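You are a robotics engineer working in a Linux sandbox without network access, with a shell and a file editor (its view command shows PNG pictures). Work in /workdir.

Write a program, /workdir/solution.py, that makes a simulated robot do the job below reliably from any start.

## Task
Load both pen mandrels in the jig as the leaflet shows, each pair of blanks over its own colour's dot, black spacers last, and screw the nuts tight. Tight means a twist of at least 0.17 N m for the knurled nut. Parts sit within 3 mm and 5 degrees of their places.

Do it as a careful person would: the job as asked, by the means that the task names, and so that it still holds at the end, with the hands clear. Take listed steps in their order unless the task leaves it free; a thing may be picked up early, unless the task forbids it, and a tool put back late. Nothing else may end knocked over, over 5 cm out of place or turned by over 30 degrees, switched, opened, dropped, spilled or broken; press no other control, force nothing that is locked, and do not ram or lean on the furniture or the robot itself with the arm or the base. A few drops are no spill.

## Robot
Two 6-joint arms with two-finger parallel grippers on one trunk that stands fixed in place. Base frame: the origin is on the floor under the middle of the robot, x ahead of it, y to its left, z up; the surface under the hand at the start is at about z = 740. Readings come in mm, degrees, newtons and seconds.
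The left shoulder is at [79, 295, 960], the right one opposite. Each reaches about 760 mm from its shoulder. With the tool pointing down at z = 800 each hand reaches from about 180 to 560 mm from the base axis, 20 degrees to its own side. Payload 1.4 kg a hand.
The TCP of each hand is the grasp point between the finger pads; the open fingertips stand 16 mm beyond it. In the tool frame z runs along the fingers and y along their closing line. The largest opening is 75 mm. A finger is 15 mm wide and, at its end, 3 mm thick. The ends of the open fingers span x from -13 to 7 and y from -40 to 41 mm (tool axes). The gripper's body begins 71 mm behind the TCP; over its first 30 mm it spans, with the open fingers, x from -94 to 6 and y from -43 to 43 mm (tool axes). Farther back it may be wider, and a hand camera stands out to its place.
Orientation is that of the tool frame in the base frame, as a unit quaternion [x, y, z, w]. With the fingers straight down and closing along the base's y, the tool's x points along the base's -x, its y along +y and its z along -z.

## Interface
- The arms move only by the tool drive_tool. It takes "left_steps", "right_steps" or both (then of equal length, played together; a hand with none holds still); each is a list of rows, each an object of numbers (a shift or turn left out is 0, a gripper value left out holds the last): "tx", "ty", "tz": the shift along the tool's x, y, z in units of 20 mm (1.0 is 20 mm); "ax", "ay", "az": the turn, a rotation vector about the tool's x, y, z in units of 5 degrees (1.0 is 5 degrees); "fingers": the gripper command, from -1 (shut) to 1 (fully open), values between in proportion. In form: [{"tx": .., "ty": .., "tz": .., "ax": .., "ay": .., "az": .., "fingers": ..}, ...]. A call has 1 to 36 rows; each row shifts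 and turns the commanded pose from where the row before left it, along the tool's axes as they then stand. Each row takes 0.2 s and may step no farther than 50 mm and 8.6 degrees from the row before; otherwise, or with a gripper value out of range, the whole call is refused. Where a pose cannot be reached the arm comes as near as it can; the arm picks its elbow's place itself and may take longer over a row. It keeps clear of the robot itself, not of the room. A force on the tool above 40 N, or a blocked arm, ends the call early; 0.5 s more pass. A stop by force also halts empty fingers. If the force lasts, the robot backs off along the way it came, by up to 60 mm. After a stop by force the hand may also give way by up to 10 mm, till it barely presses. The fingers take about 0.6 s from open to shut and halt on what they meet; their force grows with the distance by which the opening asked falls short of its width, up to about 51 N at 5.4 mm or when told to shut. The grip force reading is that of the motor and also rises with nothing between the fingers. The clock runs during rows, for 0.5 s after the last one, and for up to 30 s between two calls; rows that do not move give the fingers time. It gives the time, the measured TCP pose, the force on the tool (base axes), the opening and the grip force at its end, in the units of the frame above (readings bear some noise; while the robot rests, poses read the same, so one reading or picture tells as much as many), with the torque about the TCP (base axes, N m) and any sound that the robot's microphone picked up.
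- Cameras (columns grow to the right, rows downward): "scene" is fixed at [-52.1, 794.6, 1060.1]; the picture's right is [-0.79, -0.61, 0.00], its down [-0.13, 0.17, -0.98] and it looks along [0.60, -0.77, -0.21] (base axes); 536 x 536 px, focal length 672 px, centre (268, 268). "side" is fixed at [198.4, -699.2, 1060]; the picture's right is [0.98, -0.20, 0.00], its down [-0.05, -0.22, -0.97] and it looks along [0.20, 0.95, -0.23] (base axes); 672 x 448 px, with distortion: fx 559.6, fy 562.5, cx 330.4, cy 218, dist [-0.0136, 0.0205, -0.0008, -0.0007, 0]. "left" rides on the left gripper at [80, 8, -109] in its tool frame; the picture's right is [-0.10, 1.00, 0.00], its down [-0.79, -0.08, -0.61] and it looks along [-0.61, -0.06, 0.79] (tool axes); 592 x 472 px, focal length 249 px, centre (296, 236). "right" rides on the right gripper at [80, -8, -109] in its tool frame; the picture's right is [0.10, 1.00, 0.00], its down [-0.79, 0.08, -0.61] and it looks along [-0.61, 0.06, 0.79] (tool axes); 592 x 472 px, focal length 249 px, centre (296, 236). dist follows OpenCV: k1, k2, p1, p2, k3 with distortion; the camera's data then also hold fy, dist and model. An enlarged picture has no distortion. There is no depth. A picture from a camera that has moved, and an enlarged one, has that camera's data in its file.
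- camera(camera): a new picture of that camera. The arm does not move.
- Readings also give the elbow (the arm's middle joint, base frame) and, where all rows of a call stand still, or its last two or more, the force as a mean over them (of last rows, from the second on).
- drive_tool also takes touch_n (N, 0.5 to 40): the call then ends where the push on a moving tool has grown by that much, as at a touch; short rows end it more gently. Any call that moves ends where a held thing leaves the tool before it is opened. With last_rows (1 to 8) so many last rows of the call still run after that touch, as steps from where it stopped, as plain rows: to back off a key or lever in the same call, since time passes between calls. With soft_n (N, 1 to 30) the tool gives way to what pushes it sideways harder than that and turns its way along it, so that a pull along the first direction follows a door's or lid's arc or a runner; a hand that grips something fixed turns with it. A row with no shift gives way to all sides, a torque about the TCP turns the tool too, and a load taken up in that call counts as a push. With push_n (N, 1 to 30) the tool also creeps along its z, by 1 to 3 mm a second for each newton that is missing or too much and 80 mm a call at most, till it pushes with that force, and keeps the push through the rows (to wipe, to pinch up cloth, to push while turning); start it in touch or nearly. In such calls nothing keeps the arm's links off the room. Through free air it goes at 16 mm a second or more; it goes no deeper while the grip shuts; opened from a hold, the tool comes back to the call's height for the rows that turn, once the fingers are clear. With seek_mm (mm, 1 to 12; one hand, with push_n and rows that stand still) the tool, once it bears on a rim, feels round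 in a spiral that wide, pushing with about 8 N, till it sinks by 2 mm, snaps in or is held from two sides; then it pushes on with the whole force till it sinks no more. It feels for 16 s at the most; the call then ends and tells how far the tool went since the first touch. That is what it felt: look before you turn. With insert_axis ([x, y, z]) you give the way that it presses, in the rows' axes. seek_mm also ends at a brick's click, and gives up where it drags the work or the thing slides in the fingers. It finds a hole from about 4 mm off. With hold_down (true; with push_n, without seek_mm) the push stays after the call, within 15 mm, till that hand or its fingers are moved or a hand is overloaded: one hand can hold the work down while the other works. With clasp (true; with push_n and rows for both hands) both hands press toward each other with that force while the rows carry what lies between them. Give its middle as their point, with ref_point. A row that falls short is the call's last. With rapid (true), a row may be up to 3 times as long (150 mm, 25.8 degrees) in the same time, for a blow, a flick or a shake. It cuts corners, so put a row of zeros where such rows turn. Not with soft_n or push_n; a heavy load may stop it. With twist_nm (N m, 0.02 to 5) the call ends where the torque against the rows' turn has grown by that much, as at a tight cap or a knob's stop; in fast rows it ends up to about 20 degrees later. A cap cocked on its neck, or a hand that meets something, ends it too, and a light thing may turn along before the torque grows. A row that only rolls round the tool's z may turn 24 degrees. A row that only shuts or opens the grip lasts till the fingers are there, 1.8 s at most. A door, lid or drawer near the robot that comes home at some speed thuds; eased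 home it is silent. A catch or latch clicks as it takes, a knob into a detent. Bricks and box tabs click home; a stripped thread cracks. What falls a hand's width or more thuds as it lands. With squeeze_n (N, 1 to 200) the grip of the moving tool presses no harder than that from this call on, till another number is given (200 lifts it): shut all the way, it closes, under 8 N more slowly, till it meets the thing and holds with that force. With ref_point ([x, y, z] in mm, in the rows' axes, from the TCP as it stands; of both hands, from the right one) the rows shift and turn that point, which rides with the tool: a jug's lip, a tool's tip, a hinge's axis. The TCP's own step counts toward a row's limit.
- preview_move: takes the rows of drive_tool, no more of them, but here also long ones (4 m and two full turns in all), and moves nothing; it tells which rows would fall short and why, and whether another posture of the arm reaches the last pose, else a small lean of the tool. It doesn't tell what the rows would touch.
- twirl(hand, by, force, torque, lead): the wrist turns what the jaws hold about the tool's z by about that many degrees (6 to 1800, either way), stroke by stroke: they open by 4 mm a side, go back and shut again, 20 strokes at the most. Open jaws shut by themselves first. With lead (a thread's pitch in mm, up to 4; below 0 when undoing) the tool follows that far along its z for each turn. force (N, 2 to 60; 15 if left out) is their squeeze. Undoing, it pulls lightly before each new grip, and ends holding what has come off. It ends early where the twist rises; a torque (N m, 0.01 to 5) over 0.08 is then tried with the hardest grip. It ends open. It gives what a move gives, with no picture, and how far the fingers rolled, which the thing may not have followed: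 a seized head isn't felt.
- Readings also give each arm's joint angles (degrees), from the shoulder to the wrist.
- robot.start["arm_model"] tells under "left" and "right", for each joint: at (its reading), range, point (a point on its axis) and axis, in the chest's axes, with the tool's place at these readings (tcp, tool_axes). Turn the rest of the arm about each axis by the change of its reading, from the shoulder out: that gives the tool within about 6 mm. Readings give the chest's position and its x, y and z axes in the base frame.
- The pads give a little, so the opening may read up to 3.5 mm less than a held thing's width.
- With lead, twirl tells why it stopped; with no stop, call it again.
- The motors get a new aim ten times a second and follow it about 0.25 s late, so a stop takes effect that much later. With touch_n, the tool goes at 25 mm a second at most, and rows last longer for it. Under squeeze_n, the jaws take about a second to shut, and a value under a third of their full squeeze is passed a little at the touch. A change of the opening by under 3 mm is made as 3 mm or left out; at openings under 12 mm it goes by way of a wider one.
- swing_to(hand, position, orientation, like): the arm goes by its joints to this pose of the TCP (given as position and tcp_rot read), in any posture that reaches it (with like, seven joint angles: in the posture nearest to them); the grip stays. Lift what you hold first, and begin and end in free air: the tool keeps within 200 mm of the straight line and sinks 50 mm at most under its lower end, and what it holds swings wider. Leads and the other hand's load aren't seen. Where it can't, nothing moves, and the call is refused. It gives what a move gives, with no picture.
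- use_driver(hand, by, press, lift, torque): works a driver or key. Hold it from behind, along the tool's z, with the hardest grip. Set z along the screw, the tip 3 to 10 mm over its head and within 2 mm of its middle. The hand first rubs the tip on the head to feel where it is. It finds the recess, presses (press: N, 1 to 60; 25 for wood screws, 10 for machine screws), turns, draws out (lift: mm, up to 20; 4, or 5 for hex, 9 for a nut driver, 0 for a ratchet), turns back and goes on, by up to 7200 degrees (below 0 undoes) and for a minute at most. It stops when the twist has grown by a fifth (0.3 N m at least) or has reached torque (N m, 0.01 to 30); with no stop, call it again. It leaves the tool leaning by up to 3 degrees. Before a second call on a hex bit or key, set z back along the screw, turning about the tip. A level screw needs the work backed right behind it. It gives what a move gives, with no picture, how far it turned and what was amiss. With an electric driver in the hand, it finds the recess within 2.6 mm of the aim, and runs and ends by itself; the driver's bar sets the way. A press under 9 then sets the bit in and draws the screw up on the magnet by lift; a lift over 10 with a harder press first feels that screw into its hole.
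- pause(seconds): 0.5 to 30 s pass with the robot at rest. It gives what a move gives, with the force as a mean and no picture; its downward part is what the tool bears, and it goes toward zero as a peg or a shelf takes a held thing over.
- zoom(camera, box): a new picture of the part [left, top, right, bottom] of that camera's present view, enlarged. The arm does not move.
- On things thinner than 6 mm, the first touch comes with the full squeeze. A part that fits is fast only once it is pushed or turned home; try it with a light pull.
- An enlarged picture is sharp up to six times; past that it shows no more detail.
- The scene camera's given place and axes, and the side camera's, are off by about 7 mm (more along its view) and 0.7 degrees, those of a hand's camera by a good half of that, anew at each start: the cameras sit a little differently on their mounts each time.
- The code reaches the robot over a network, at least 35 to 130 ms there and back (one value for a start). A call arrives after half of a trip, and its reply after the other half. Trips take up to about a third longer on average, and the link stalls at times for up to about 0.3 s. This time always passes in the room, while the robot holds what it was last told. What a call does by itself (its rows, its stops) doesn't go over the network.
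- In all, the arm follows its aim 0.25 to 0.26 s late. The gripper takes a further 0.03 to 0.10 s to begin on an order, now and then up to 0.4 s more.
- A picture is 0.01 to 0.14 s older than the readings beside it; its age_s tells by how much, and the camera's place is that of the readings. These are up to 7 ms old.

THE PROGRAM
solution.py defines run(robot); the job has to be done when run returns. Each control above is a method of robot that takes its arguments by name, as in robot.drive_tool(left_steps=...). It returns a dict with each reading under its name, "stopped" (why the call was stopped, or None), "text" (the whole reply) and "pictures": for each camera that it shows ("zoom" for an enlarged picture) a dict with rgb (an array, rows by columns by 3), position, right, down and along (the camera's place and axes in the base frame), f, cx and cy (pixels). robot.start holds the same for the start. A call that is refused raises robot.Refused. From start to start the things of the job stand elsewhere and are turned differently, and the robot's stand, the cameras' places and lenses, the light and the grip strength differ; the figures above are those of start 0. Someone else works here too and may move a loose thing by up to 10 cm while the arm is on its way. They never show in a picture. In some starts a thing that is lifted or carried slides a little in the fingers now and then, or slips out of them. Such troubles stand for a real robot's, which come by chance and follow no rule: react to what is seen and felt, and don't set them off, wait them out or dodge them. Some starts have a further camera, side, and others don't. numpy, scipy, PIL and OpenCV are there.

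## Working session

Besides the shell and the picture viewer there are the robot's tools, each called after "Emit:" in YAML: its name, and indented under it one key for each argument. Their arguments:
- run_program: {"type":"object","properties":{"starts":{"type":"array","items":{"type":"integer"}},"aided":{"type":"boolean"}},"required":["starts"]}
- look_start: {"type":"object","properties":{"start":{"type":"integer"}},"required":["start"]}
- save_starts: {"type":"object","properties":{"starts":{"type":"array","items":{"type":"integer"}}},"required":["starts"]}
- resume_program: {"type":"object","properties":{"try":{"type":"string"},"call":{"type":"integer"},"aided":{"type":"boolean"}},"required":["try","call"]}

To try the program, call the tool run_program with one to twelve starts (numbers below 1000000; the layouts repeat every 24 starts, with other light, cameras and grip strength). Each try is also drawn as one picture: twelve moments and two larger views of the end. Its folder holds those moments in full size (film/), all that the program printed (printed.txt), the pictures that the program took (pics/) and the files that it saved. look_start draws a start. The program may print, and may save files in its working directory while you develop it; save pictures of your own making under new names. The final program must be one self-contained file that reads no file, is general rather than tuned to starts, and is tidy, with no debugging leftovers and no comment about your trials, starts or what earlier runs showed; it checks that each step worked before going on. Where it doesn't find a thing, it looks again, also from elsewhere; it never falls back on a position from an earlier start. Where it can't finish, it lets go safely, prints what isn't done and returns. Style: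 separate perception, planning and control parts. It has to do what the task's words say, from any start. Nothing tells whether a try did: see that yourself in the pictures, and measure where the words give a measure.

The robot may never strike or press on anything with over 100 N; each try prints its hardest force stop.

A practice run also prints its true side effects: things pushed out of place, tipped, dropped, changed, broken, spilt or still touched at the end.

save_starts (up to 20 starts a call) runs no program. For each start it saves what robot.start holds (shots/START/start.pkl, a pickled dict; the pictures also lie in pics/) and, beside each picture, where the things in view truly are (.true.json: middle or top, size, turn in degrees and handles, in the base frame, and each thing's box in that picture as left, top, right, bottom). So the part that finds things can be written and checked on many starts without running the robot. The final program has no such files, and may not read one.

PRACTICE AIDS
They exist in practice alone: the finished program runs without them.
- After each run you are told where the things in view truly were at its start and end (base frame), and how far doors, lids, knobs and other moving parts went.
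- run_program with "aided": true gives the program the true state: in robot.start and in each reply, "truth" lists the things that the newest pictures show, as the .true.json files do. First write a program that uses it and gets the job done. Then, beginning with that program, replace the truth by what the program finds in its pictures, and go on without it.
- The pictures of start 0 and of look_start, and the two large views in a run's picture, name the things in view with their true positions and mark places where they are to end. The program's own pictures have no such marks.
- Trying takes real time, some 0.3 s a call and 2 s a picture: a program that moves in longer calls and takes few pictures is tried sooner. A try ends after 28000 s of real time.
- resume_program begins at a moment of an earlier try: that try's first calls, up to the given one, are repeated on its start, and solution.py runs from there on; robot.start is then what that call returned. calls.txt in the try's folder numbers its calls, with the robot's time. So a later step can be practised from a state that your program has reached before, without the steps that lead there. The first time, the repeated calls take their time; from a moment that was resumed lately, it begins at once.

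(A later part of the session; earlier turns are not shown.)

Emit:
run_program:
  starts: [49,50,51,52,53,54,55,56]
  aided: true

```text
start 49: the program ran to its end; ended at 1287 s after 760 calls; force stops 0; side effects: pm blank2d is still touched; picture: runs/044_start49/film.png
truly, at the start (base frame, mm): pen mandrel middle [486.0, 250.0, 871.0], turned -90.0 degrees; steel bushing middle [405.0, -113.0, 745.0], turned -97.0 degrees; purple pen blank middle [593.0, 15.0, 765.0], turned -11.0 degrees; brass bushing middle [404.0, -44.0, 746.0], turned -16.0 degrees; purple pen blank middle [385.0, 220.0, 765.0], turned -44.0 degrees; steel bushing middle [393.0, 95.0, 745.0], turned 90.0 degrees; black spacer middle [444.0, -259.0, 748.0], turned 51.0 degrees; pen mandrel middle [554.0, 250.0, 871.0], turned -90.0 degrees; steel bushing middle [303.0, -62.0, 745.0], turned -12.0 degrees; yellow pen blank middle [443.0, -153.0, 765.0], turned 100.0 degrees; brass bushing middle [344.0, -154.0, 746.0], turned -154.0 degrees; yellow pen blank middle [405.0, 56.0, 765.0], turned -41.0 degrees; steel bushing middle [578.0, -23.0, 745.0], turned -145.0 degrees; black spacer middle [386.0, -186.0, 748.0], turned 126.0 degrees; knurled nut middle [435.0, -208.0, 745.0], turned -114.0 degrees; knurled nut middle [281.0, -286.0, 745.0], turned 158.0 degrees
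truly, at the end (base frame, mm): pen mandrel middle [490.0, 55.0, 871.0], turned -90.0 degrees; steel bushing middle [400.0, -109.0, 745.0], turned -102.0 degrees; purple pen blank middle [490.0, 55.0, 860.0], turned 89.0 degrees; brass bushing middle [404.0, -44.0, 746.0], turned -16.0 degrees; purple pen blank middle [420.0, 86.0, 754.0], turned -180.0 degrees; steel bushing middle [490.0, 55.0, 829.0], turned 118.0 degrees; black spacer middle [444.0, -259.0, 748.0], turned 51.0 degrees; pen mandrel middle [490.0, -55.0, 871.0], turned -87.0 degrees; steel bushing middle [404.0, -126.0, 746.0], turned -74.0 degrees; yellow pen blank middle [472.0, -170.0, 750.0], turned 13.0 degrees; brass bushing middle [344.0, -154.0, 746.0], turned -154.0 degrees; yellow pen blank middle [99.0, -86.0, 149.0], turned 121.0 degrees; steel bushing middle [490.0, -55.0, 829.0], turned 166.0 degrees; black spacer middle [386.0, -186.0, 748.0], turned 126.0 degrees; knurled nut middle [435.0, -209.0, 745.0], turned -114.0 degrees; knurled nut middle [281.0, -286.0, 745.0], turned 158.0 degrees
The job is not done: a thing is not found again (yellow).
calls 760 setbacks 7 t 1287 real 922 [3, 2] [False, False]

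start 50: the program ran to its end; ended at 4302 s after 2295 calls; force stops 0; side effects: none; picture: runs/044_start50/film.png
truly, at the start (base frame, mm): pen mandrel middle [436.0, 250.0, 871.0], turned -90.0 degrees; steel bushing middle [307.0, -233.0, 745.0], turned -101.0 degrees; purple pen blank middle [306.0, 3.0, 765.0], turned -99.0 degrees; brass bushing middle [552.0, 95.0, 746.0], turned -155.0 degrees; purple pen blank middle [369.0, 164.0, 765.0], turned -127.0 degrees; steel bushing middle [313.0, 54.0, 745.0], turned 170.0 degrees; black spacer middle [245.0, -204.0, 748.0], turned 44.0 degrees; pen mandrel middle [504.0, 250.0, 871.0], turned -90.0 degrees; steel bushing middle [597.0, -10.0, 745.0], turned 73.0 degrees; yellow pen blank middle [236.0, 222.0, 765.0], turned 7.0 degrees; brass bushing middle [429.0, -140.0, 746.0], turned -136.0 degrees; yellow pen blank middle [295.0, 164.0, 765.0], turned 106.0 degrees; steel bushing middle [523.0, -44.0, 745.0], turned 120.0 degrees; black spacer middle [351.0, -213.0, 748.0], turned 166.0 degrees; knurled nut middle [308.0, -171.0, 745.0], turned -172.0 degrees; knurled nut middle [559.0, -227.0, 745.0], turned -99.0 degrees
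truly, at the end (base frame, mm): pen mandrel middle [440.0, -55.0, 871.0], turned -154.0 degrees; steel bushing middle [440.0, -55.0, 952.0], turned -150.0 degrees; purple pen blank middle [440.0, 55.0, 922.0], turned -6.0 degrees; brass bushing middle [440.0, 55.0, 891.0], turned 170.0 degrees; purple pen blank middle [440.0, 55.0, 860.0], turned -95.0 degrees; steel bushing middle [440.0, 55.0, 952.0], turned 161.0 degrees; black spacer middle [440.0, -55.0, 966.0], turned 148.0 degrees; pen mandrel middle [440.0, 55.0, 871.0], turned -154.0 degrees; steel bushing middle [440.0, 55.0, 829.0], turned 65.0 degrees; yellow pen blank middle [440.0, -55.0, 922.0], turned -96.0 degrees; brass bushing middle [440.0, -55.0, 891.0], turned -171.0 degrees; yellow pen blank middle [440.0, -55.0, 860.0], turned -4.0 degrees; steel bushing middle [440.0, -55.0, 829.0], turned 48.0 degrees; black spacer middle [440.0, 55.0, 966.0], turned 148.0 degrees; knurled nut middle [440.0, 55.0, 979.0], turned -121.0 degrees; knurled nut middle [440.0, -55.0, 979.0], turned -71.0 degrees
Both mandrels are loaded and their nuts are tight.
calls 2295 setbacks 23 t 4301 real 2024 [8, 8] [True, True]

start 51: the program ran to its end; ended at 2379 s after 1421 calls; force stops 0; side effects: none; picture: runs/044_start51/film.png
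truly, at the start (base frame, mm): pen mandrel middle [486.0, 200.0, 871.0], turned -90.0 degrees; steel bushing middle [608.0, -274.0, 745.0], turned 39.0 degrees; purple pen blank middle [623.0, 215.0, 765.0], turned -19.0 degrees; brass bushing middle [594.0, 17.0, 746.0], turned -144.0 degrees; purple pen blank middle [522.0, 104.0, 765.0], turned -113.0 degrees; steel bushing middle [398.0, -51.0, 745.0], turned 32.0 degrees; black spacer middle [369.0, -306.0, 748.0], turned -65.0 degrees; pen mandrel middle [554.0, 200.0, 871.0], turned -90.0 degrees; steel bushing middle [634.0, 51.0, 745.0], turned -38.0 degrees; yellow pen blank middle [390.0, -99.0, 765.0], turned 171.0 degrees; brass bushing middle [276.0, -91.0, 746.0], turned -77.0 degrees; yellow pen blank middle [316.0, 188.0, 765.0], turned 6.0 degrees; steel bushing middle [441.0, -264.0, 745.0], turned 129.0 degrees; black spacer middle [569.0, -230.0, 748.0], turned 178.0 degrees; knurled nut middle [306.0, -233.0, 745.0], turned 23.0 degrees; knurled nut middle [422.0, -214.0, 745.0], turned 133.0 degrees
truly, at the end (base frame, mm): pen mandrel middle [490.0, -105.0, 871.0], turned -151.0 degrees; steel bushing middle [490.0, -105.0, 829.0], turned 55.0 degrees; purple pen blank middle [490.0, 5.0, 922.0], turned 0.0 degrees; brass bushing middle [490.0, 5.0, 891.0], turned -125.0 degrees; purple pen blank middle [490.0, 5.0, 860.0], turned -91.0 degrees; steel bushing middle [490.0, 5.0, 829.0], turned 48.0 degrees; black spacer middle [490.0, -105.0, 966.0], turned -44.0 degrees; pen mandrel middle [490.0, 5.0, 871.0], turned -153.0 degrees; steel bushing middle [490.0, 5.0, 952.0], turned -49.0 degrees; yellow pen blank middle [490.0, -105.0, 922.0], turned 89.0 degrees; brass bushing middle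 [490.0, -105.0, 891.0], turned -52.0 degrees; yellow pen blank middle [490.0, -105.0, 860.0], turned -90.0 degrees; steel bushing middle [490.0, -105.0, 952.0], turned 6.0 degrees; black spacer middle [486.0, -81.0, 815.0], turned -163.0 degrees; knurled nut middle [306.0, -233.0, 745.0], turned 23.0 degrees; knurled nut middle [422.0, -214.0, 745.0], turned 133.0 degrees
The job is not done: no hand can get at the next part.
calls 1421 setbacks 9 t 2379 real 1470 [6, 7] [False, False]

start 52: the program ran to its end; ended at 3220 s after 1754 calls; force stops 1, the hardest at 40 N; side effects: none; picture: runs/044_start52/film.png
truly, at the start (base frame, mm): pen mandrel middle [626.0, -202.0, 871.0], turned -135.0 degrees; steel bushing middle [580.0, -424.0, 745.0], turned -26.0 degrees; purple pen blank middle [337.0, -336.0, 765.0], turned -70.0 degrees; brass bushing middle [433.0, -528.0, 746.0], turned 165.0 degrees; purple pen blank middle [396.0, -169.0, 765.0], turned -123.0 degrees; steel bushing middle [306.0, -609.0, 745.0], turned -179.0 degrees; black spacer middle [242.0, -305.0, 748.0], turned -176.0 degrees; pen mandrel middle [675.0, -250.0, 871.0], turned -135.0 degrees; steel bushing middle [354.0, -463.0, 745.0], turned -74.0 degrees; yellow pen blank middle [395.0, -575.0, 765.0], turned 126.0 degrees; brass bushing middle [421.0, -265.0, 746.0], turned -164.0 degrees; yellow pen blank middle [423.0, -124.0, 765.0], turned 116.0 degrees; steel bushing middle [334.0, -491.0, 745.0], turned -65.0 degrees; black spacer middle [354.0, -292.0, 748.0], turned -80.0 degrees; knurled nut middle [301.0, -549.0, 745.0], turned -99.0 degrees; knurled nut middle [493.0, -462.0, 745.0], turned 28.0 degrees
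truly, at the end (base frame, mm): pen mandrel middle [491.0, -343.0, 871.0], turned -139.0 degrees; steel bushing middle [414.0, -421.0, 829.0], turned -85.0 degrees; purple pen blank middle [492.0, -343.0, 860.0], turned -50.0 degrees; brass bushing middle [492.0, -343.0, 891.0], turned -113.0 degrees; purple pen blank middle [492.0, -343.0, 922.0], turned 38.0 degrees; steel bushing middle [413.0, -420.0, 952.0], turned 0.0 degrees; black spacer middle [492.0, -343.0, 966.0], turned -111.0 degrees; pen mandrel middle [414.0, -421.0, 871.0], turned -79.0 degrees; steel bushing middle [491.0, -343.0, 829.0], turned -46.0 degrees; yellow pen blank middle [414.0, -420.0, 860.0], turned 130.0 degrees; brass bushing middle [414.0, -420.0, 891.0], turned -130.0 degrees; yellow pen blank middle [413.0, -420.0, 922.0], turned 41.0 degrees; steel bushing middle [492.0, -343.0, 952.0], turned -86.0 degrees; black spacer middle [413.0, -421.0, 966.0], turned -35.0 degrees; knurled nut middle [491.0, -343.0, 979.0], turned -57.0 degrees; knurled nut middle [414.0, -421.0, 979.0], turned -32.0 degrees
Both mandrels are loaded and their nuts are tight.
calls 1754 setbacks 8 t 3220 real 1861 [8, 8] [True, True]

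start 53: the program did not end by itself; ended at 1237 s after 732 calls; force stops 0; side effects: none; picture: runs/044_start53/film.png
truly, at the start (base frame, mm): pen mandrel middle [486.0, 200.0, 871.0], turned -90.0 degrees; steel bushing middle [592.0, -183.0, 745.0], turned -151.0 degrees; purple pen blank middle [324.0, -73.0, 765.0], turned 102.0 degrees; brass bushing middle [387.0, -93.0, 746.0], turned -80.0 degrees; purple pen blank middle [413.0, 134.0, 765.0], turned 61.0 degrees; steel bushing middle [573.0, 30.0, 745.0], turned 22.0 degrees; black spacer middle [336.0, -294.0, 748.0], turned 31.0 degrees; pen mandrel middle [554.0, 200.0, 871.0], turned -90.0 degrees; steel bushing middle [399.0, 22.0, 745.0], turned -27.0 degrees; yellow pen blank middle [325.0, 201.0, 765.0], turned 143.0 degrees; brass bushing middle [366.0, -39.0, 746.0], turned -163.0 degrees; yellow pen blank middle [547.0, 278.0, 765.0], turned 120.0 degrees; steel bushing middle [470.0, -206.0, 745.0], turned 174.0 degrees; black spacer middle [294.0, -115.0, 748.0], turned 64.0 degrees; knurled nut middle [427.0, -306.0, 745.0], turned -51.0 degrees; knurled nut middle [584.0, -109.0, 745.0], turned 103.0 degrees
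truly, at the end (base frame, mm): pen mandrel middle [490.0, 5.0, 871.0], turned -88.0 degrees; steel bushing middle [490.0, 5.0, 829.0], turned -125.0 degrees; purple pen blank middle [319.0, -77.0, 765.0], turned 120.0 degrees; brass bushing middle [262.0, -219.0, 747.0], turned 0.0 degrees; purple pen blank middle [357.0, 109.0, 750.0], turned 18.0 degrees; steel bushing middle [573.0, 30.0, 745.0], turned 22.0 degrees; black spacer middle [336.0, -294.0, 748.0], turned 31.0 degrees; pen mandrel middle [490.0, -105.0, 871.0], turned -152.0 degrees; steel bushing middle [490.0, -105.0, 829.0], turned -53.0 degrees; yellow pen blank middle [429.0, -4.0, 750.0], turned -4.0 degrees; brass bushing middle [490.0, -105.0, 841.0], turned -158.0 degrees; yellow pen blank middle [547.0, 278.0, 765.0], turned 120.0 degrees; steel bushing middle [287.0, -23.0, 746.0], turned 52.0 degrees; black spacer middle [294.0, -115.0, 748.0], turned 64.0 degrees; knurled nut middle [427.0, -306.0, 745.0], turned -51.0 degrees; knurled nut middle [584.0, -109.0, 745.0], turned 103.0 degrees

start 54: the program ran to its end; ended at 3499 s after 1907 calls; force stops 0; side effects: none; picture: runs/044_start54/film.png
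truly, at the start (base frame, mm): pen mandrel middle [486.0, 200.0, 871.0], turned -90.0 degrees; steel bushing middle [524.0, 82.0, 745.0], turned 88.0 degrees; purple pen blank middle [477.0, 96.0, 765.0], turned 114.0 degrees; brass bushing middle [502.0, -295.0, 746.0], turned -108.0 degrees; purple pen blank middle [567.0, 129.0, 765.0], turned 46.0 degrees; steel bushing middle [618.0, -116.0, 745.0], turned 176.0 degrees; black spacer middle [363.0, -209.0, 748.0], turned 107.0 degrees; pen mandrel middle [554.0, 200.0, 871.0], turned -90.0 degrees; steel bushing middle [648.0, -231.0, 745.0], turned 158.0 degrees; yellow pen blank middle [297.0, -7.0, 765.0], turned -131.0 degrees; brass bushing middle [576.0, -170.0, 746.0], turned -72.0 degrees; yellow pen blank middle [423.0, 245.0, 765.0], turned -94.0 degrees; steel bushing middle [417.0, -174.0, 745.0], turned -51.0 degrees; black spacer middle [584.0, -41.0, 748.0], turned 139.0 degrees; knurled nut middle [362.0, -141.0, 745.0], turned 120.0 degrees; knurled nut middle [394.0, -55.0, 745.0], turned 96.0 degrees
truly, at the end (base frame, mm): pen mandrel middle [490.0, 5.0, 870.0], turned -94.0 degrees; steel bushing middle [490.0, 5.0, 952.0], turned 72.0 degrees; purple pen blank middle [490.0, 5.0, 922.0], turned -94.0 degrees; brass bushing middle [490.0, -105.0, 891.0], turned -112.0 degrees; purple pen blank middle [490.0, 5.0, 860.0], turned 85.0 degrees; steel bushing middle [490.0, 5.0, 829.0], turned -177.0 degrees; black spacer middle [490.0, 5.0, 966.0], turned 116.0 degrees; pen mandrel middle [490.0, -105.0, 871.0], turned -153.0 degrees; steel bushing middle [490.0, -105.0, 952.0], turned 167.0 degrees; yellow pen blank middle [490.0, -105.0, 922.0], turned 174.0 degrees; brass bushing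 middle [490.0, 5.0, 891.0], turned -75.0 degrees; yellow pen blank middle [490.0, -105.0, 860.0], turned -5.0 degrees; steel bushing middle [490.0, -105.0, 829.0], turned -124.0 degrees; black spacer middle [490.0, -105.0, 966.0], turned -99.0 degrees; knurled nut middle [490.0, -105.0, 979.0], turned 116.0 degrees; knurled nut middle [490.0, 5.0, 979.0], turned 104.0 degrees
Both mandrels are loaded and their nuts are tight.
calls 1907 setbacks 9 t 3499 real 1941 [8, 8] [True, True]

start 55: the program ran to its end; ended at 1488 s after 817 calls; force stops 0; side effects: pm blank1b on the floor; pm bush1a is still touched; picture: runs/044_start55/film.png
truly, at the start (base frame, mm): pen mandrel middle [436.0, 200.0, 871.0], turned -90.0 degrees; steel bushing middle [564.0, -232.0, 745.0], turned 40.0 degrees; purple pen blank middle [298.0, 67.0, 765.0], turned 80.0 degrees; brass bushing middle [528.0, 49.0, 746.0], turned 37.0 degrees; purple pen blank middle [341.0, -163.0, 765.0], turned -99.0 degrees; steel bushing middle [248.0, 154.0, 745.0], turned 144.0 degrees; black spacer middle [351.0, -307.0, 748.0], turned 100.0 degrees; pen mandrel middle [504.0, 200.0, 871.0], turned -90.0 degrees; steel bushing middle [299.0, -27.0, 745.0], turned -40.0 degrees; yellow pen blank middle [293.0, 115.0, 765.0], turned 123.0 degrees; brass bushing middle [304.0, -302.0, 746.0], turned -123.0 degrees; yellow pen blank middle [544.0, -20.0, 765.0], turned 178.0 degrees; steel bushing middle [286.0, -78.0, 745.0], turned -7.0 degrees; black spacer middle [352.0, -118.0, 748.0], turned 58.0 degrees; knurled nut middle [258.0, -118.0, 745.0], turned 78.0 degrees; knurled nut middle [523.0, -178.0, 745.0], turned 153.0 degrees
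truly, at the end (base frame, mm): pen mandrel middle [440.0, 5.0, 871.0], turned -93.0 degrees; steel bushing middle [105.0, -6.0, 146.0], turned -12.0 degrees; purple pen blank middle [395.0, -116.0, 10.0], turned 101.0 degrees; brass bushing middle [528.0, 49.0, 746.0], turned 37.0 degrees; purple pen blank middle [341.0, -163.0, 765.0], turned -99.0 degrees; steel bushing middle [440.0, -105.0, 829.0], turned 171.0 degrees; black spacer middle [351.0, -307.0, 748.0], turned 100.0 degrees; pen mandrel middle [440.0, -105.0, 871.0], turned -148.0 degrees; steel bushing middle [440.0, 5.0, 829.0], turned -62.0 degrees; yellow pen blank middle [293.0, 115.0, 765.0], turned 123.0 degrees; brass bushing middle [304.0, -302.0, 746.0], turned -123.0 degrees; yellow pen blank middle [544.0, -20.0, 765.0], turned 178.0 degrees; steel bushing middle [396.0, -36.0, 754.0], turned 16.0 degrees; black spacer middle [352.0, -118.0, 748.0], turned 58.0 degrees; knurled nut middle [258.0, -118.0, 745.0], turned 78.0 degrees; knurled nut middle [523.0, -178.0, 745.0], turned 153.0 degrees
The job is not done: a thing is not found again (purple).
calls 817 setbacks 6 t 1488 real 1170 [2, 2] [False, False]

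start 56: the program ran to its end; ended at 1059 s after 585 calls; force stops 0; side effects: none; picture: runs/044_start56/film.png
truly, at the start (base frame, mm): pen mandrel middle [486.0, 300.0, 871.0], turned -90.0 degrees; steel bushing middle [415.0, -155.0, 745.0], turned 14.0 degrees; purple pen blank middle [299.0, 263.0, 765.0], turned 109.0 degrees; brass bushing middle [389.0, -201.0, 746.0], turned 128.0 degrees; purple pen blank middle [367.0, 84.0, 765.0], turned -121.0 degrees; steel bushing middle [574.0, 25.0, 745.0], turned 9.0 degrees; black spacer middle [296.0, -89.0, 748.0], turned 74.0 degrees; pen mandrel middle [554.0, 300.0, 871.0], turned -90.0 degrees; steel bushing middle [312.0, 154.0, 745.0], turned -104.0 degrees; yellow pen blank middle [508.0, 229.0, 765.0], turned 141.0 degrees; brass bushing middle [271.0, 113.0, 746.0], turned 21.0 degrees; yellow pen blank middle [456.0, 208.0, 765.0], turned 169.0 degrees; steel bushing middle [429.0, -66.0, 745.0], turned 129.0 degrees; black spacer middle [568.0, 125.0, 748.0], turned 112.0 degrees; knurled nut middle [498.0, -193.0, 745.0], turned -93.0 degrees; knurled nut middle [453.0, -125.0, 745.0], turned 83.0 degrees
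truly, at the end (base frame, mm): pen mandrel middle [490.0, 105.0, 871.0], turned -87.0 degrees; steel bushing middle [276.0, 52.0, 746.0], turned -17.0 degrees; purple pen blank middle [299.0, 263.0, 765.0], turned 109.0 degrees; brass bushing middle [389.0, -201.0, 746.0], turned 128.0 degrees; purple pen blank middle [100.0, 131.0, 55.0], turned -127.0 degrees; steel bushing middle [264.0, 167.0, 746.0], turned -26.0 degrees; black spacer middle [296.0, -89.0, 748.0], turned 74.0 degrees; pen mandrel middle [490.0, -5.0, 871.0], turned -151.0 degrees; steel bushing middle [490.0, 105.0, 829.0], turned -69.0 degrees; yellow pen blank middle [508.0, 229.0, 765.0], turned 141.0 degrees; brass bushing middle [271.0, 113.0, 746.0], turned 21.0 degrees; yellow pen blank middle [456.0, 208.0, 765.0], turned 169.0 degrees; steel bushing middle [490.0, -5.0, 829.0], turned 117.0 degrees; black spacer middle [568.0, 125.0, 748.0], turned 112.0 degrees; knurled nut middle [498.0, -193.0, 745.0], turned -93.0 degrees; knurled nut middle [453.0, -125.0, 745.0], turned 83.0 degrees
The job is not done: a thing is not found again (purple).
calls 585 setbacks 4 t 1058 real 667 [2, 2] [False, False]
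```

```bash
cd /workdir; for s in 49 53 55 56 51; do echo == $s; grep -E '^ *>|Trying|Setback| !|review|INJECT|truth|perch|Trace' runs/044_start$s/detail.txt | cut -c1-190 | awk '/perch/{printf "%s ",$0; p=1; next}{if(p)print ""; p=0; print}' | sed 's/   perch [a-z]* / /g; s/\[ */[/g; s/\. / /g; s/\.\]/]/g' | cut -c1-420; done; tail -3 runs/044_start53/printed.txt; tail -3 runs/044_start53/calls.txt
```

```text
== 49
  > purple [591   9] l tilt 45 lean 0 askew 45 az 180.0 270.0 cost 11.2 [330   0] call 72 see 0 t 170
  > mandrel [486 245] l tilt 62 lean 0.0 askew 0.0 az 160.0 340.0 cost 5.0 purple call 92 see 6 t 213
  > mandrel [558 251] l tilt 62 lean 0.0 askew 0.0 az 190.0 310.0 cost 5.7 yellow call 138 see 27 t 267
Trying again: the socket is not seen where it should be.
Trying again: the socket is not seen where it should be.
Trying again: the socket is not seen where it should be.
   !1 deliver insert_mandrel find_socket look call 197 see 53 gap [5.5, 74.9]
Setback: the socket is not seen where it should be.
  > mandrel [576  97] l tilt 62 lean 0.0 askew 0.0 az 180.0 0.0 cost 6.8 yellow call 208 see 55 t 341
  > steel [300 -64] r tilt 45 lean 0.0 askew 0.0 az 50.0 30.0 cost 4.9 yellow call 276 see 84 t 415
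   INJECT steel [-15 -11 221] call 296
   !2 deliver thread_part engage call 298 see 88 gap [20.4, 0.0]
Setback: the held thing left (on purpose).
   truth []
 [465  51 814] True 0.00  [459 -63 813] False 0.00  [460  57 813] False 0.00  [541 273 802] True 0.68  [509   9 814] True 0.41  [562 275 754] True 0.47  [481 243 802] True 0.00 
   review 7 [('steel', array([400., -130.,  746]), np.True_, 105, np.float64(0.75))] []
  > steel [391  91] l tilt 45 lean 0.0 askew 0.0 az 310.0 330.0 cost 5.1 purple call 363 see 250 t 550
   INJECT steel [-23  78 217] call 381
   !3 deliver thread_part engage call 383 see 254 gap [0.0, 12.0]
Setback: the held thing left (on purpose).
   truth [('steel b', [468, 78, 813], 0, [-20.0, 83.0, 73.0])]
 [467  73 813] False 0.77  [472 275 754] True 0.60  [467  72 813] False 0.65  [457 250 802] True 0.38 
   review 5 [('steel', array([467.,  72., 813]), np.False_, 0, np.float64(0.77))] []
  > steel [467  72] l tilt 45 lean 0 askew 0.0 az 310.0 330.0 cost 4.3 [370 120] call 436 see 380 t 651
  > steel [375 119] l tilt 45 lean 0.0 askew 0.0 az 310.0 330.0 cost 4.9 purple call 457 see 385 t 702
  > steel [575 -29] r tilt 39 lean 0.0 askew 0.0 az 80.0 30.0 cost 9.4 yellow call 488 see 395 t 743
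  > yellow [403  52] r tilt 48 lean 0.0 askew 0.0 az 0.0 0.0 cost 5.4 yellow call 523 see 405 t 802
   INJECT yellow [-39 -34 225] call 539
   !4 deliver thread_part engage call 541 see 409 gap [27.4, 0.0]
Setback: the held thing left (on purpose).
   truth [('yellow ', [472, -170, 750], 90, [-13.0, -165.0, 10.0]), ('yellow ', [99, -86, 149], 90, [-387.0, -86.0, -591.0])]
   review 2 [('yellow', array([467., -176.,  750]), np.True_, -168, np.float64(0.95))] []
  > purple [385 217] l tilt 48 lean 0.0 askew 0.0 az 270.0 0.0 cost 5.7 purple call 562 see 426 t 860
   INJECT purple [-33  77 224] call 586
   !5 deliver thread_part engage call 588 see 430 gap [0.0, 12.0]
Setback: the held thing left (on purpose).
   truth [('purple ', [420, 86, 754], 101, [-68.0, 90.0, 14.0])]
   review 2 [('purple', array([418.,  80., 750]), np.True_, 99, np.float64(0.92))] []
  > purple [332  -0] l tilt 48 lean 0.0 askew 0.0 az 180.0 0.0 cost 6.1 purple call 609 see 447 t 940
  > yellow [439 -157] r tilt 48 lean 0.0 askew 0.0 az 0.0 0.0 cost 6.1 yellow call 637 see 456 t 988
   !6 take take take come_from_above look call 645 see 457 gap [32.9, 31.0]
Setback: the yellow is not seen where it should be.
   truth [('yellow ', [99, -86, 149], 90, [-387.0, -86.0, -591.0])]
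 [459 -66 817] True 0.00  [471 247 806] True 0.00  [472 -61 817] True 0.00  [557 239 806] True 0.00  [528 -84 832] False 0.00  [447 -74 758] True 0.00  [446  15 758] True 0.00  [577 278 773] False 0.00  [484  72 832] False 0.00  [567 232 773] False 0.00  [461 -74 758] True 0.00  [508  18 817] True 0.00  [559 246 806] True 0.00  [473  74 817] True 0.00  [472 241 806] True 0.00  [530 -58 758] True 0.00 
   review 24 [('purple', array([488.,  51., 860]), np.False_, 179, 0.87)] ['yellow']
   !7 review2 review review call 755 see 604 gap [32.9, 43.0]
== 53
  > mandrel [482 194] l tilt 62 lean 0.0 askew 0.0 az 160.0 340.0 cost 5.2 purple call 73 see 0 t 172
  > mandrel [552 196] l tilt 62 lean 0.0 askew 0.0 az 190.0 310.0 cost 6.3 yellow call 123 see 21 t 240
  > steel [461 -211] r tilt 45 lean 0.0 askew 0.0 az 10.0 20.0 cost 4.9 yellow call 180 see 45 t 301
   INJECT steel [-34  -9 215] call 197
   !1 deliver thread_part engage call 199 see 48 gap [20.4, 0.0]
Setback: the held thing left (on purpose).
   truth [('steel b', [287, -23, 746], 90, [-197.0, 30.0, 6.0])]
 [451 -115  813] False 0.00 
   review 3 [('steel', array([281., -27., 746]), np.True_, 52, np.float64(0.68))] []
  > steel [394  17] l tilt 45 lean 0.0 askew 0.0 az 320.0 330.0 cost 5.0 purple call 236 see 128 t 387
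   INJECT steel [-29  71 214] call 254
   !2 deliver thread_part engage call 256 see 132 gap [0.0, 12.0]
Setback: the held thing left (on purpose).
   truth [('steel b', [461, 21, 813], 0, [-23.0, 77.0, 73.0])]
 [455  16 813] False 0.75  [468 224 754] True 0.63  [455  15 813] False 0.73  [563 224 754] True 0.56 
   review 4 [('steel', array([455.,  15., 813]), np.False_, 0, np.float64(0.75))] []
  > steel [455  15] l tilt 45 lean 0 askew 0.0 az 330.0 320.0 cost 4.0 [350  40] call 298 see 228 t 480
  > steel [352  41] r tilt 45 lean 0.0 askew 0.0 az 60.0 20.0 cost 4.9 yellow call 321 see 234 t 523
  > steel [584 -190] r tilt 45 lean 0.0 askew 0.0 az 10.0 30.0 cost 5.1 purple call 355 see 244 t 584
  > yellow [321 197] r tilt 48 lean 0.0 askew 0.0 az 0.0 0.0 cost 5.6 yellow call 384 see 254 t 626
   INJECT yellow [-34 -31 217] call 401
   !3 deliver thread_part engage call 403 see 258 gap [25.3, 0.0]
Setback: the held thing left (on purpose).
  > purple [408 129] l tilt 48 lean 0.0 askew 0.0 az 270.0 0.0 cost 5.9 purple call 409 see 259 t 665
   INJECT purple [-35  51 216] call 428
   !4 deliver thread_part engage call 430 see 263 gap [0.0, 12.0]
Setback: the held thing left (on purpose).
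  > brass [380 -98] r tilt 45 lean 0.0 askew 0.0 az 50.0 20.0 cost 5.2 yellow call 442 see 266 t 725
   INJECT brass [-10 -67 220] call 461
   !5 deliver thread_part engage call 463 see 270 gap [12.0, 0.0]
Setback: the held thing left (on purpose).
   truth [('brass b', [262, -219, 747], 90, [-219.0, -166.0, 7.0])]
 [457 -146  756] True 0.00  [456 -112  815] True 0.00 
   review 4 [('brass', array([254., -222.,  748]), np.True_, 179, np.float64(0.78))] []
  > brass [360 -44] l tilt 45 lean 0.0 askew 0.0 az 300.0 330.0 cost 5.2 purple call 500 see 337 t 820
   INJECT brass [-12  21 222] call 515
   !6 deliver thread_part engage call 517 see 340 gap [0.0, 12.0]
Setback: the held thing left (on purpose).
   truth [('brass b', [476, -29, 813], 0, [-8.0, 27.0, 73.0])]
 [478   4 815] True 0.00  [550 191 804] True 0.00  [518 -149  754] False 0.00  [469 -34 813] False 0.79  [575 221 756] True 0.00  [469 -34 813] False 0.84 
   review 6 [('brass', array([469., -34., 813]), np.False_, 0, np.float64(0.84))] []
  > brass [469 -34] r tilt 45 lean 0 askew 0.0 az 40.0 50.0 cost 6.1 [350  60] call 566 see 425 t 941
  > brass [353  59] r tilt 45 lean 0.0 askew 0.0 az 40.0 20.0 cost 4.9 yellow call 588 see 430 t 993
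   !7 deliver thread_part see_seated call 617 see 440 gap [12.0, 30.0]
Setback: the brass is not seen on the rod.
   truth [('brass b', [490, -105, 841], 0, [8.0, -49.0, 101.0])]
 [480 -147  756] True 0.00  [481 193 804] True 0.00  [523  25 756] True 0.00  [492 225 756] True 0.00  [475 -113  815] True 0.00  [542 199 802] False 0.00  [443 -27 756] True 0.00  [454  -7 813] False 0.00  [517  34 756] True 0.00  [575 164 756] True 0.00  [523  25 756] True 0.00  [561 223 756] True 0.00 
== 55
  > mandrel [419 209] l tilt 62 lean 0.0 askew 0.0 az 340.0 340.0 cost 5.6 purple call 72 see 0 t 171
  > mandrel [488 213] l tilt 62 lean 0.0 askew 0.0 az 10.0 310.0 cost 5.6 yellow call 124 see 21 t 240
  > steel [277 -72] l tilt 45 lean 0.0 askew 0.0 az 300.0 320.0 cost 4.9 purple call 183 see 47 t 304
   INJECT steel [-45  14 220] call 196
   !1 deliver thread_part engage call 198 see 50 gap [0.0, 75.0]
Setback: the held thing left (on purpose).
   truth [('steel b', [564, -232, 745], 0, [130.0, -195.0, 5.0]), ('steel b', [248, 154, 745], 0, [-176.0, 199.0, 5.0]), ('steel b', [299, -27, 745], 0, [-130.0, 16.0, 5.0]), ('steel b', [39
 [457 -128  755] True 0.65  [385 -28 754] False 0.63  [388 -28 754] False 0.67  [495 189 802] True 0.00 
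   review 5 [('steel', array([387., -28., 754]), np.False_, 0, np.float64(0.67))] []
  > steel [559 -219] r tilt 45 lean 0.0 askew 0.0 az 10.0 40.0 cost 4.9 purple call 243 see 126 t 396
   INJECT steel [-37  68 223] call 259
   !2 deliver thread_part engage call 261 see 130 gap [12.0, 0.0]
Setback: the held thing left (on purpose).
   truth [('steel b', [105, -6, 146], 90, [-323.0, 42.0, -594.0]), ('steel b', [248, 154, 745], 0, [-176.0, 199.0, 5.0]), ('steel b', [299, -27, 745], 0, [-130.0, 16.0, 5.0]), ('steel b', [3
 [410 -64 814] True 0.67  [400 -91 813] False 0.00  [402  11 813] False 0.00  [382 199 754] True 0.44  [403 -101  813] False 0.00  [402 -131  755] True 0.46  [404  26 813] False 0.46  [485 213 802] True 0.00  [448 -35 814] True 0.41  [394 214 802] True 0.40  [404  25 813] False 0.00  [485 213 802] True 0.00  [429 -103  814] True 0.69  [403 -94 813] False 0.69  [410 -131  755] True 0.66  [399 -100  813] False 0.59 
   review 22 [('steel', array([401., -97., 813]), np.False_, 0, np.float64(0.69))] []
  > steel [401 -97] r tilt 45 lean 0 askew 0.0 az 10.0 10.0 cost 4.5 [430 -220] call 428 see 530 t 722
   !3 take take take come_from_above look call 432 see 531 gap [12.0, 25.0]
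Setback: the steel is not seen where it should be.
   truth [('steel b', [105, -6, 146], 90, [-323.0, 42.0, -594.0]), ('steel b', [248, 154, 745], 0, [-176.0, 199.0, 5.0]), ('steel b', [299, -27, 745], 0, [-130.0, 16.0, 5.0]), ('steel b', [3
 [412 -132  755] True 0.41  [406 -102  813] False 0.00  [400  25 813] False 0.54  [416 211 802] True 0.00  [435 -96 814] True 0.69  [403 -91 813] False 0.00  [410 -99 813] False 0.67  [398 -96 813] False 0.60 
   review 11 [('steel', array([404., -98., 813]), np.False_, 0, np.float64(0.67))] []
  > steel [404 -98] l tilt 45 lean 0 askew 0.0 az 10.0 40.0 cost 6.7 [330  20] call 524 see 797 t 870
   !4 take take take come_from_above look call 531 see 798 gap [25.0, 37.0]
Setback: the steel is not seen where it should be.
   truth [('steel b', [105, -6, 146], 90, [-323.0, 42.0, -594.0]), ('steel b', [248, 154, 745], 0, [-176.0, 199.0, 5.0]), ('steel b', [299, -27, 745], 0, [-130.0, 16.0, 5.0]), ('steel b', [3
 [443  12 814] True 0.72  [400 -96 813] False 0.00  [386  40 755] True 0.56  [394 239 754] True 0.71  [401  17 814] True 0.00  [406 241 754] True 0.64 
   review 6 [('steel', array([400., 240., 754]), np.True_, 1, np.float64(0.71))] []
  > steel [288 -21] r tilt 45 lean 0.0 askew 0.0 az 60.0 40.0 cost 5.0 purple call 586 see 945 t 989
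  > steel [232 158] l tilt 45 lean 0.0 askew 0.0 az 280.0 310.0 cost 7.3 yellow call 620 see 954 t 1057
  > purple [284  73] r tilt 48 lean 0.0 askew 0.0 az 0.0 0.0 cost 5.8 purple call 656 see 964 t 1124
   INJECT purple [-15  74 220] call 675
   !5 deliver thread_part engage call 677 see 968 gap [27.1, 0.0]
Setback: the held thing left (on purpose).
   truth [('purple ', [395, -116, 10], 90, [-36.0, -75.0, -730.0])]
 [383  35 758] True 0.00  [405 205 806] True 0.00  [391 -63 758] True 0.00  [388 -102  758] True 0.00  [470 -63 817] True 0.00  [416 209 806] True 0.00  [405 226 758] True 0.00  [419  47 817] True 0.00  [420 208 806] True 0.00  [470 -59 817] True 0.00  [474  -0 758] True 0.00  [405 220 806] True 0.00  [428  22 817] True 0.00  [458  25 832] False 0.00  [415 206 806] True 0.00  [408 -95 817] True 0.00 
   review 24 [('steel', array([430., -96., 830]), np.False_, 31, 0.72)] ['purple']
   !6 review2 review review call 813 see 1209 gap [27.1, 12.0]
== 56
  > steel [573  31] l tilt 32 lean 0 askew 0.0 az 290.0 310.0 cost 8.1 [350 -40] call 97 see 0 t 232
  > mandrel [483 305] l tilt 62 lean 0.0 askew 0.0 az 170.0 350.0 cost 5.2 purple call 118 see 5 t 280
  > mandrel [551 306] l tilt 62 lean 0.0 askew 0.0 az 190.0 310.0 cost 5.2 yellow call 166 see 25 t 344
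  > steel [351 -39] l tilt 45 lean 0.0 askew 0.0 az 290.0 340.0 cost 4.9 purple call 232 see 52 t 415
   INJECT steel [-33  51 221] call 253
   !1 deliver thread_part engage call 255 see 57 gap [0.0, 75.0]
Setback: the held thing left (on purpose).
   truth [('steel b', [264, 167, 746], 90, [-224.0, 115.0, 6.0])]
 [483 111 814] True 0.63  [464 277 754] True 0.66  [457 117 813] False 0.00  [475 275 754] True 0.60 
   review 4 [('steel', array([263., 169., 746]), np.True_, 154, np.float64(0.75))] []
  > steel [417 -150] r tilt 45 lean 0.0 askew 0.0 az 20.0 30.0 cost 5.0 yellow call 293 see 128 t 501
   INJECT steel [-37 -14 221] call 308
   !2 deliver thread_part engage call 310 see 131 gap [12.0, 0.0]
Setback: the held thing left (on purpose).
   truth [('steel b', [276, 52, 746], 90, [-214.0, -0.0, 6.0])]
 [461  -3 813] False 0.60 
   review 4 [('steel', array([277.,  54., 746]), np.True_, 163, np.float64(0.75))] []
  > steel [431 -62] r tilt 45 lean 0.0 askew 0.0 az 40.0 30.0 cost 5.0 yellow call 351 see 206 t 599
  > steel [310 157] l tilt 45 lean 0.0 askew 0.0 az 300.0 340.0 cost 5.6 purple call 407 see 221 t 688
  > purple [366  88] l tilt 48 lean 0.0 askew 0.0 az 270.0 0.0 cost 5.2 purple call 447 see 233 t 756
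   INJECT purple [-24  34 217] call 463
   !3 deliver thread_part engage call 465 see 237 gap [0.0, 27.0]
Setback: the held thing left (on purpose).
   truth [('purple ', [100, 131, 55], 90, [-389.0, 81.0, -685.0])]
 [446 127 758] True 0.00  [467 296 806] True 0.00  [538   2 773] False 0.00  [475 117 817] True 0.00  [467 306 806] True 0.00  [507 144 758] True 0.00  [556 306 806] True 0.00  [443 121 758] True 0.00  [491  45 832] False 0.00  [481 131 817] True 0.00  [469 300 806] True 0.00  [555 307 806] True 0.00  [534   4 773] False 0.00  [477 -19 817] True 0.00  [478 -23 817] True 0.00 
   review 24 [('steel', array([489., 111., 830]), np.False_, 41, 0.66)] ['purple']
   !4 review2 review review call 581 see 352 gap [12.0, 27.0]
== 51
  > mandrel [492 205] l tilt 62 lean 0.0 askew 0.0 az 170.0 350.0 cost 5.5 purple call 72 see 0 t 169
Trying again: the mandrel is not in its socket.
Trying again: the mandrel is not in its socket.
Trying again: the mandrel is not in its socket.
   !1 deliver insert_mandrel call 204 see 60 gap [5.5, 74.9]
Setback: the mandrel is not in its socket.
  > mandrel [416  -7] r tilt 62 lean 0.0 askew 0.0 az 260.0 20.0 cost 5.0 yellow call 216 see 63 t 354
  > mandrel [558 203] l tilt 62 lean 0.0 askew 0.0 az 190.0 310.0 cost 5.5 purple call 261 see 78 t 423
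  > steel [448 -260] r tilt 45 lean 0.0 askew 0.0 az 10.0 30.0 cost 4.9 yellow call 310 see 96 t 494
   INJECT steel [-19 -15 215] call 326
   !2 deliver thread_part engage call 328 see 99 gap [20.4, 0.0]
Setback: the held thing left (on purpose).
   truth [('steel b', [473, -66, 812], 0, [-23.0, -20.0, 72.0])]
 [479 -62 813] False 0.74  [485 199 802] True 0.00  [479 -61 813] False 0.79 
   review 4 [('steel', array([479., -62., 813]), np.False_, 0, np.float64(0.79))] []
  > steel [479 -62] l tilt 45 lean 0 askew 0.0 az 320.0 310.0 cost 4.9 [330 -20] call 364 see 163 t 582
  > steel [331 -20] r tilt 45 lean 0.0 askew 0.0 az 60.0 30.0 cost 4.9 yellow call 385 see 168 t 629
   INJECT steel [-37 -86 216] call 403
   !3 deliver thread_part engage call 405 see 171 gap [25.0, 0.0]
Setback: the held thing left (on purpose).
   truth [('steel b', [303, -191, 746], 90, [-194.0, -144.0, 6.0])]
 [468 -102  813] False 0.00  [472   9 814] True 0.00  [573 233 754] True 0.63  [470  21 813] False 0.00  [555 206 802] True 0.00  [476 232 754] True 0.58 
   review 7 [('steel', array([310., -187.,  746]), np.True_, 27, np.float64(0.75))] []
  > steel [404 -48] l tilt 45 lean 0.0 askew 0.0 az 310.0 330.0 cost 5.0 purple call 468 see 321 t 762
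  > steel [615 -268] r tilt 45 lean 0.0 askew 0.0 az 10.0 30.0 cost 5.2 yellow call 503 see 332 t 818
  > purple [527 108] l tilt 48 lean 0.0 askew 0.0 az 270.0 0.0 cost 5.9 purple call 532 see 344 t 865
   INJECT purple [-28  75 217] call 550
   !4 deliver thread_part engage call 552 see 348 gap [0.0, 27.4]
Setback: the held thing left (on purpose).
   truth [('purple ', [461, 25, 832], 0, [-34.0, 72.0, 92.0])]
 [468  28 832] False 0.91  [476 204 806] True 0.00  [466  29 832] False 0.86 
   review 4 [('purple', array([467.,  29., 832]), np.False_, -1, np.float64(0.91))] []
  > purple [467  29] l tilt 45 lean 0 askew 45 az 270.0 270.0 cost 9.8 [350  20] call 580 see 372 t 951
  > yellow [396 -95] r tilt 48 lean 0.0 askew 0.0 az 270.0 0.0 cost 5.9 yellow call 600 see 377 t 995
   INJECT yellow [-13 -35 227] call 619
   !5 deliver thread_part engage call 621 see 381 gap [38.6, 0.0]
Setback: the held thing left (on purpose).
   truth [('yellow ', [510, -54, 817], 90, [14.0, -8.0, 77.0])]
 [515 -50 817] True 0.76  [515 -49 817] True 0.93  [483 202 806] True 0.00 
   review 4 [('yellow', array([515., -50., 817]), np.True_, 130, np.float64(0.93))] []
  > yellow [534 -33] r tilt 76 lean 0.0 askew 0 az 90.0 90.0 cost 13.1 [389.05 -43.81] call 655 see 447 t 1088
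   truth [('yellow ', [363, -63, 750], 90, [-133.0, -16.0, 10.0])]
   review 2 [('yellow', array([369., -59., 750]), np.True_, 130, np.float64(0.96))] []
  > purple [349  23] l tilt 48 lean 0.0 askew 0.0 az 0.0 0.0 cost 6.8 purple call 681 see 464 t 1146
  > yellow [321 190] r tilt 48 lean 0.0 askew 0.0 az 90.0 0.0 cost 6.0 yellow call 724 see 475 t 1220
  > brass [283 -89] l tilt 45 lean 0.0 askew 0.0 az 300.0 330.0 cost 5.0 purple call 755 see 485 t 1281
   INJECT brass [-24  67 221] call 782
   !6 deliver thread_part engage call 784 see 490 gap [0.0, 32.9]
Setback: the held thing left (on purpose).
   truth [('brass b', [469, 15, 813], 0, [-26.0, 61.0, 73.0])]
 [473  17 813] False 0.90  [475  18 813] False 0.86 
   review 4 [('brass', array([474.,  17., 813]), np.False_, 0, np.float64(0.9))] []
  > brass [474  17] l tilt 45 lean 0 askew 0.0 az 340.0 310.0 cost 6.3 [310   0] call 811 see 507 t 1373
  > brass [310   0] r tilt 45 lean 0.0 askew 0.0 az 80.0 30.0 cost 4.9 yellow call 836 see 513 t 1419
   INJECT brass [-45 -66 215] call 854
   !7 deliver thread_part engage call 856 see 517 gap [27.8, 0.0]
Setback: the held thing left (on purpose).
   truth [('brass b', [445, -116, 755], 0, [-51.0, -69.0, 15.0])]
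 [531 -136  756] True 0.00  [487 203 804] True 0.00  [551 208 802] False 0.00  [500 233 756] True 0.00  [453 -114  754] False 0.79  [563 174 756] True 0.00  [452 -113  754] False 0.81 
   review 8 [('brass', array([452., -113.,  754]), np.False_, 0, np.float64(0.81))] []
  > brass [452 -113] r tilt 45 lean 0.0 askew 0.0 az 0.0 30.0 cost 6.8 yellow call 905 see 584 t 1544
  > brass [599  21] l tilt 39 lean 0.0 askew 0.0 az 310.0 330.0 cost 8.9 purple call 946 see 596 t 1614
  > purple [626 219] l tilt 32 lean 0 askew 0 az 270.0 270.0 cost 4.5 [310   0] call 1065 see 626 t 1771
  > purple [309   3] l tilt 48 lean 0.0 askew 0.0 az 270.0 0.0 cost 6.6 purple call 1083 see 631 t 1805
  > yellow [388 -43] l tilt 58 lean 0.0 askew 0.0 az 90.0 270.0 cost 6.3 [350 -80] call 1125 see 642 t 1865
   truth [('yellow ', [344, -81, 765], 180, [-152.0, -34.0, 25.0])]
   review 2 [('yellow', array([349., -78., 765]), np.False_, 0, np.float64(0.97))] []
  > yellow [349 -78] r tilt 48 lean 0.0 askew 0.0 az 0.0 0.0 cost 5.9 yellow call 1166 see 661 t 1945
  > steel [638  55] l tilt 45 lean 0.0 askew 0.0 az 340.0 330.0 cost 6.8 purple call 1199 see 671 t 1997
  > steel [312 -192] r tilt 68 lean 0.0 askew 0 az 90.0 40.0 cost 4.0 [350 -80] call 1226 see 679 t 2044
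   truth [('steel b', [343, -81, 745], 0, [-153.0, -34.0, 5.0])]
   review 2 [('steel', array([350., -80., 746]), np.False_, 0, np.float64(0.79))] []
  > steel [350 -80] r tilt 45 lean 0.0 askew 0.0 az 40.0 30.0 cost 4.9 yellow call 1272 see 718 t 2116
  > spacer [575 -226] r tilt 45 lean 0.0 askew 0.0 az 10.0 30.0 cost 5.0 yellow call 1307 see 729 t 2168
   INJECT spacer [-3 -31 218] call 1323
   !8 deliver thread_part engage call 1325 see 733 gap [27.4, 0.0]
Setback: the held thing left (on purpose).
   truth [('black s', [486, -81, 815], 0, [-10.0, -35.0, 75.0])]
 [492  30 815] True 0.66  [489 210 804] True 0.40  [492 -77 815] False 0.68  [585 177 756] True 0.00  [469 -93 815] False 0.64  [493 -77 815] False 0.67 
   review 6 [('spacer', array([492., -77., 815]), np.False_, 0, np.float64(0.68))] []
  > spacer [376 -303] r tilt 45 lean 0.0 askew 0.0 az 10.0 30.0 cost 5.1 yellow call 1380 see 848 t 2283
   !9  call 1417 see 859 gap [27.4, 29.3]
730 1234.1 s zoom
731 1236.6 s zoom
732 1237.1 s zoom
```

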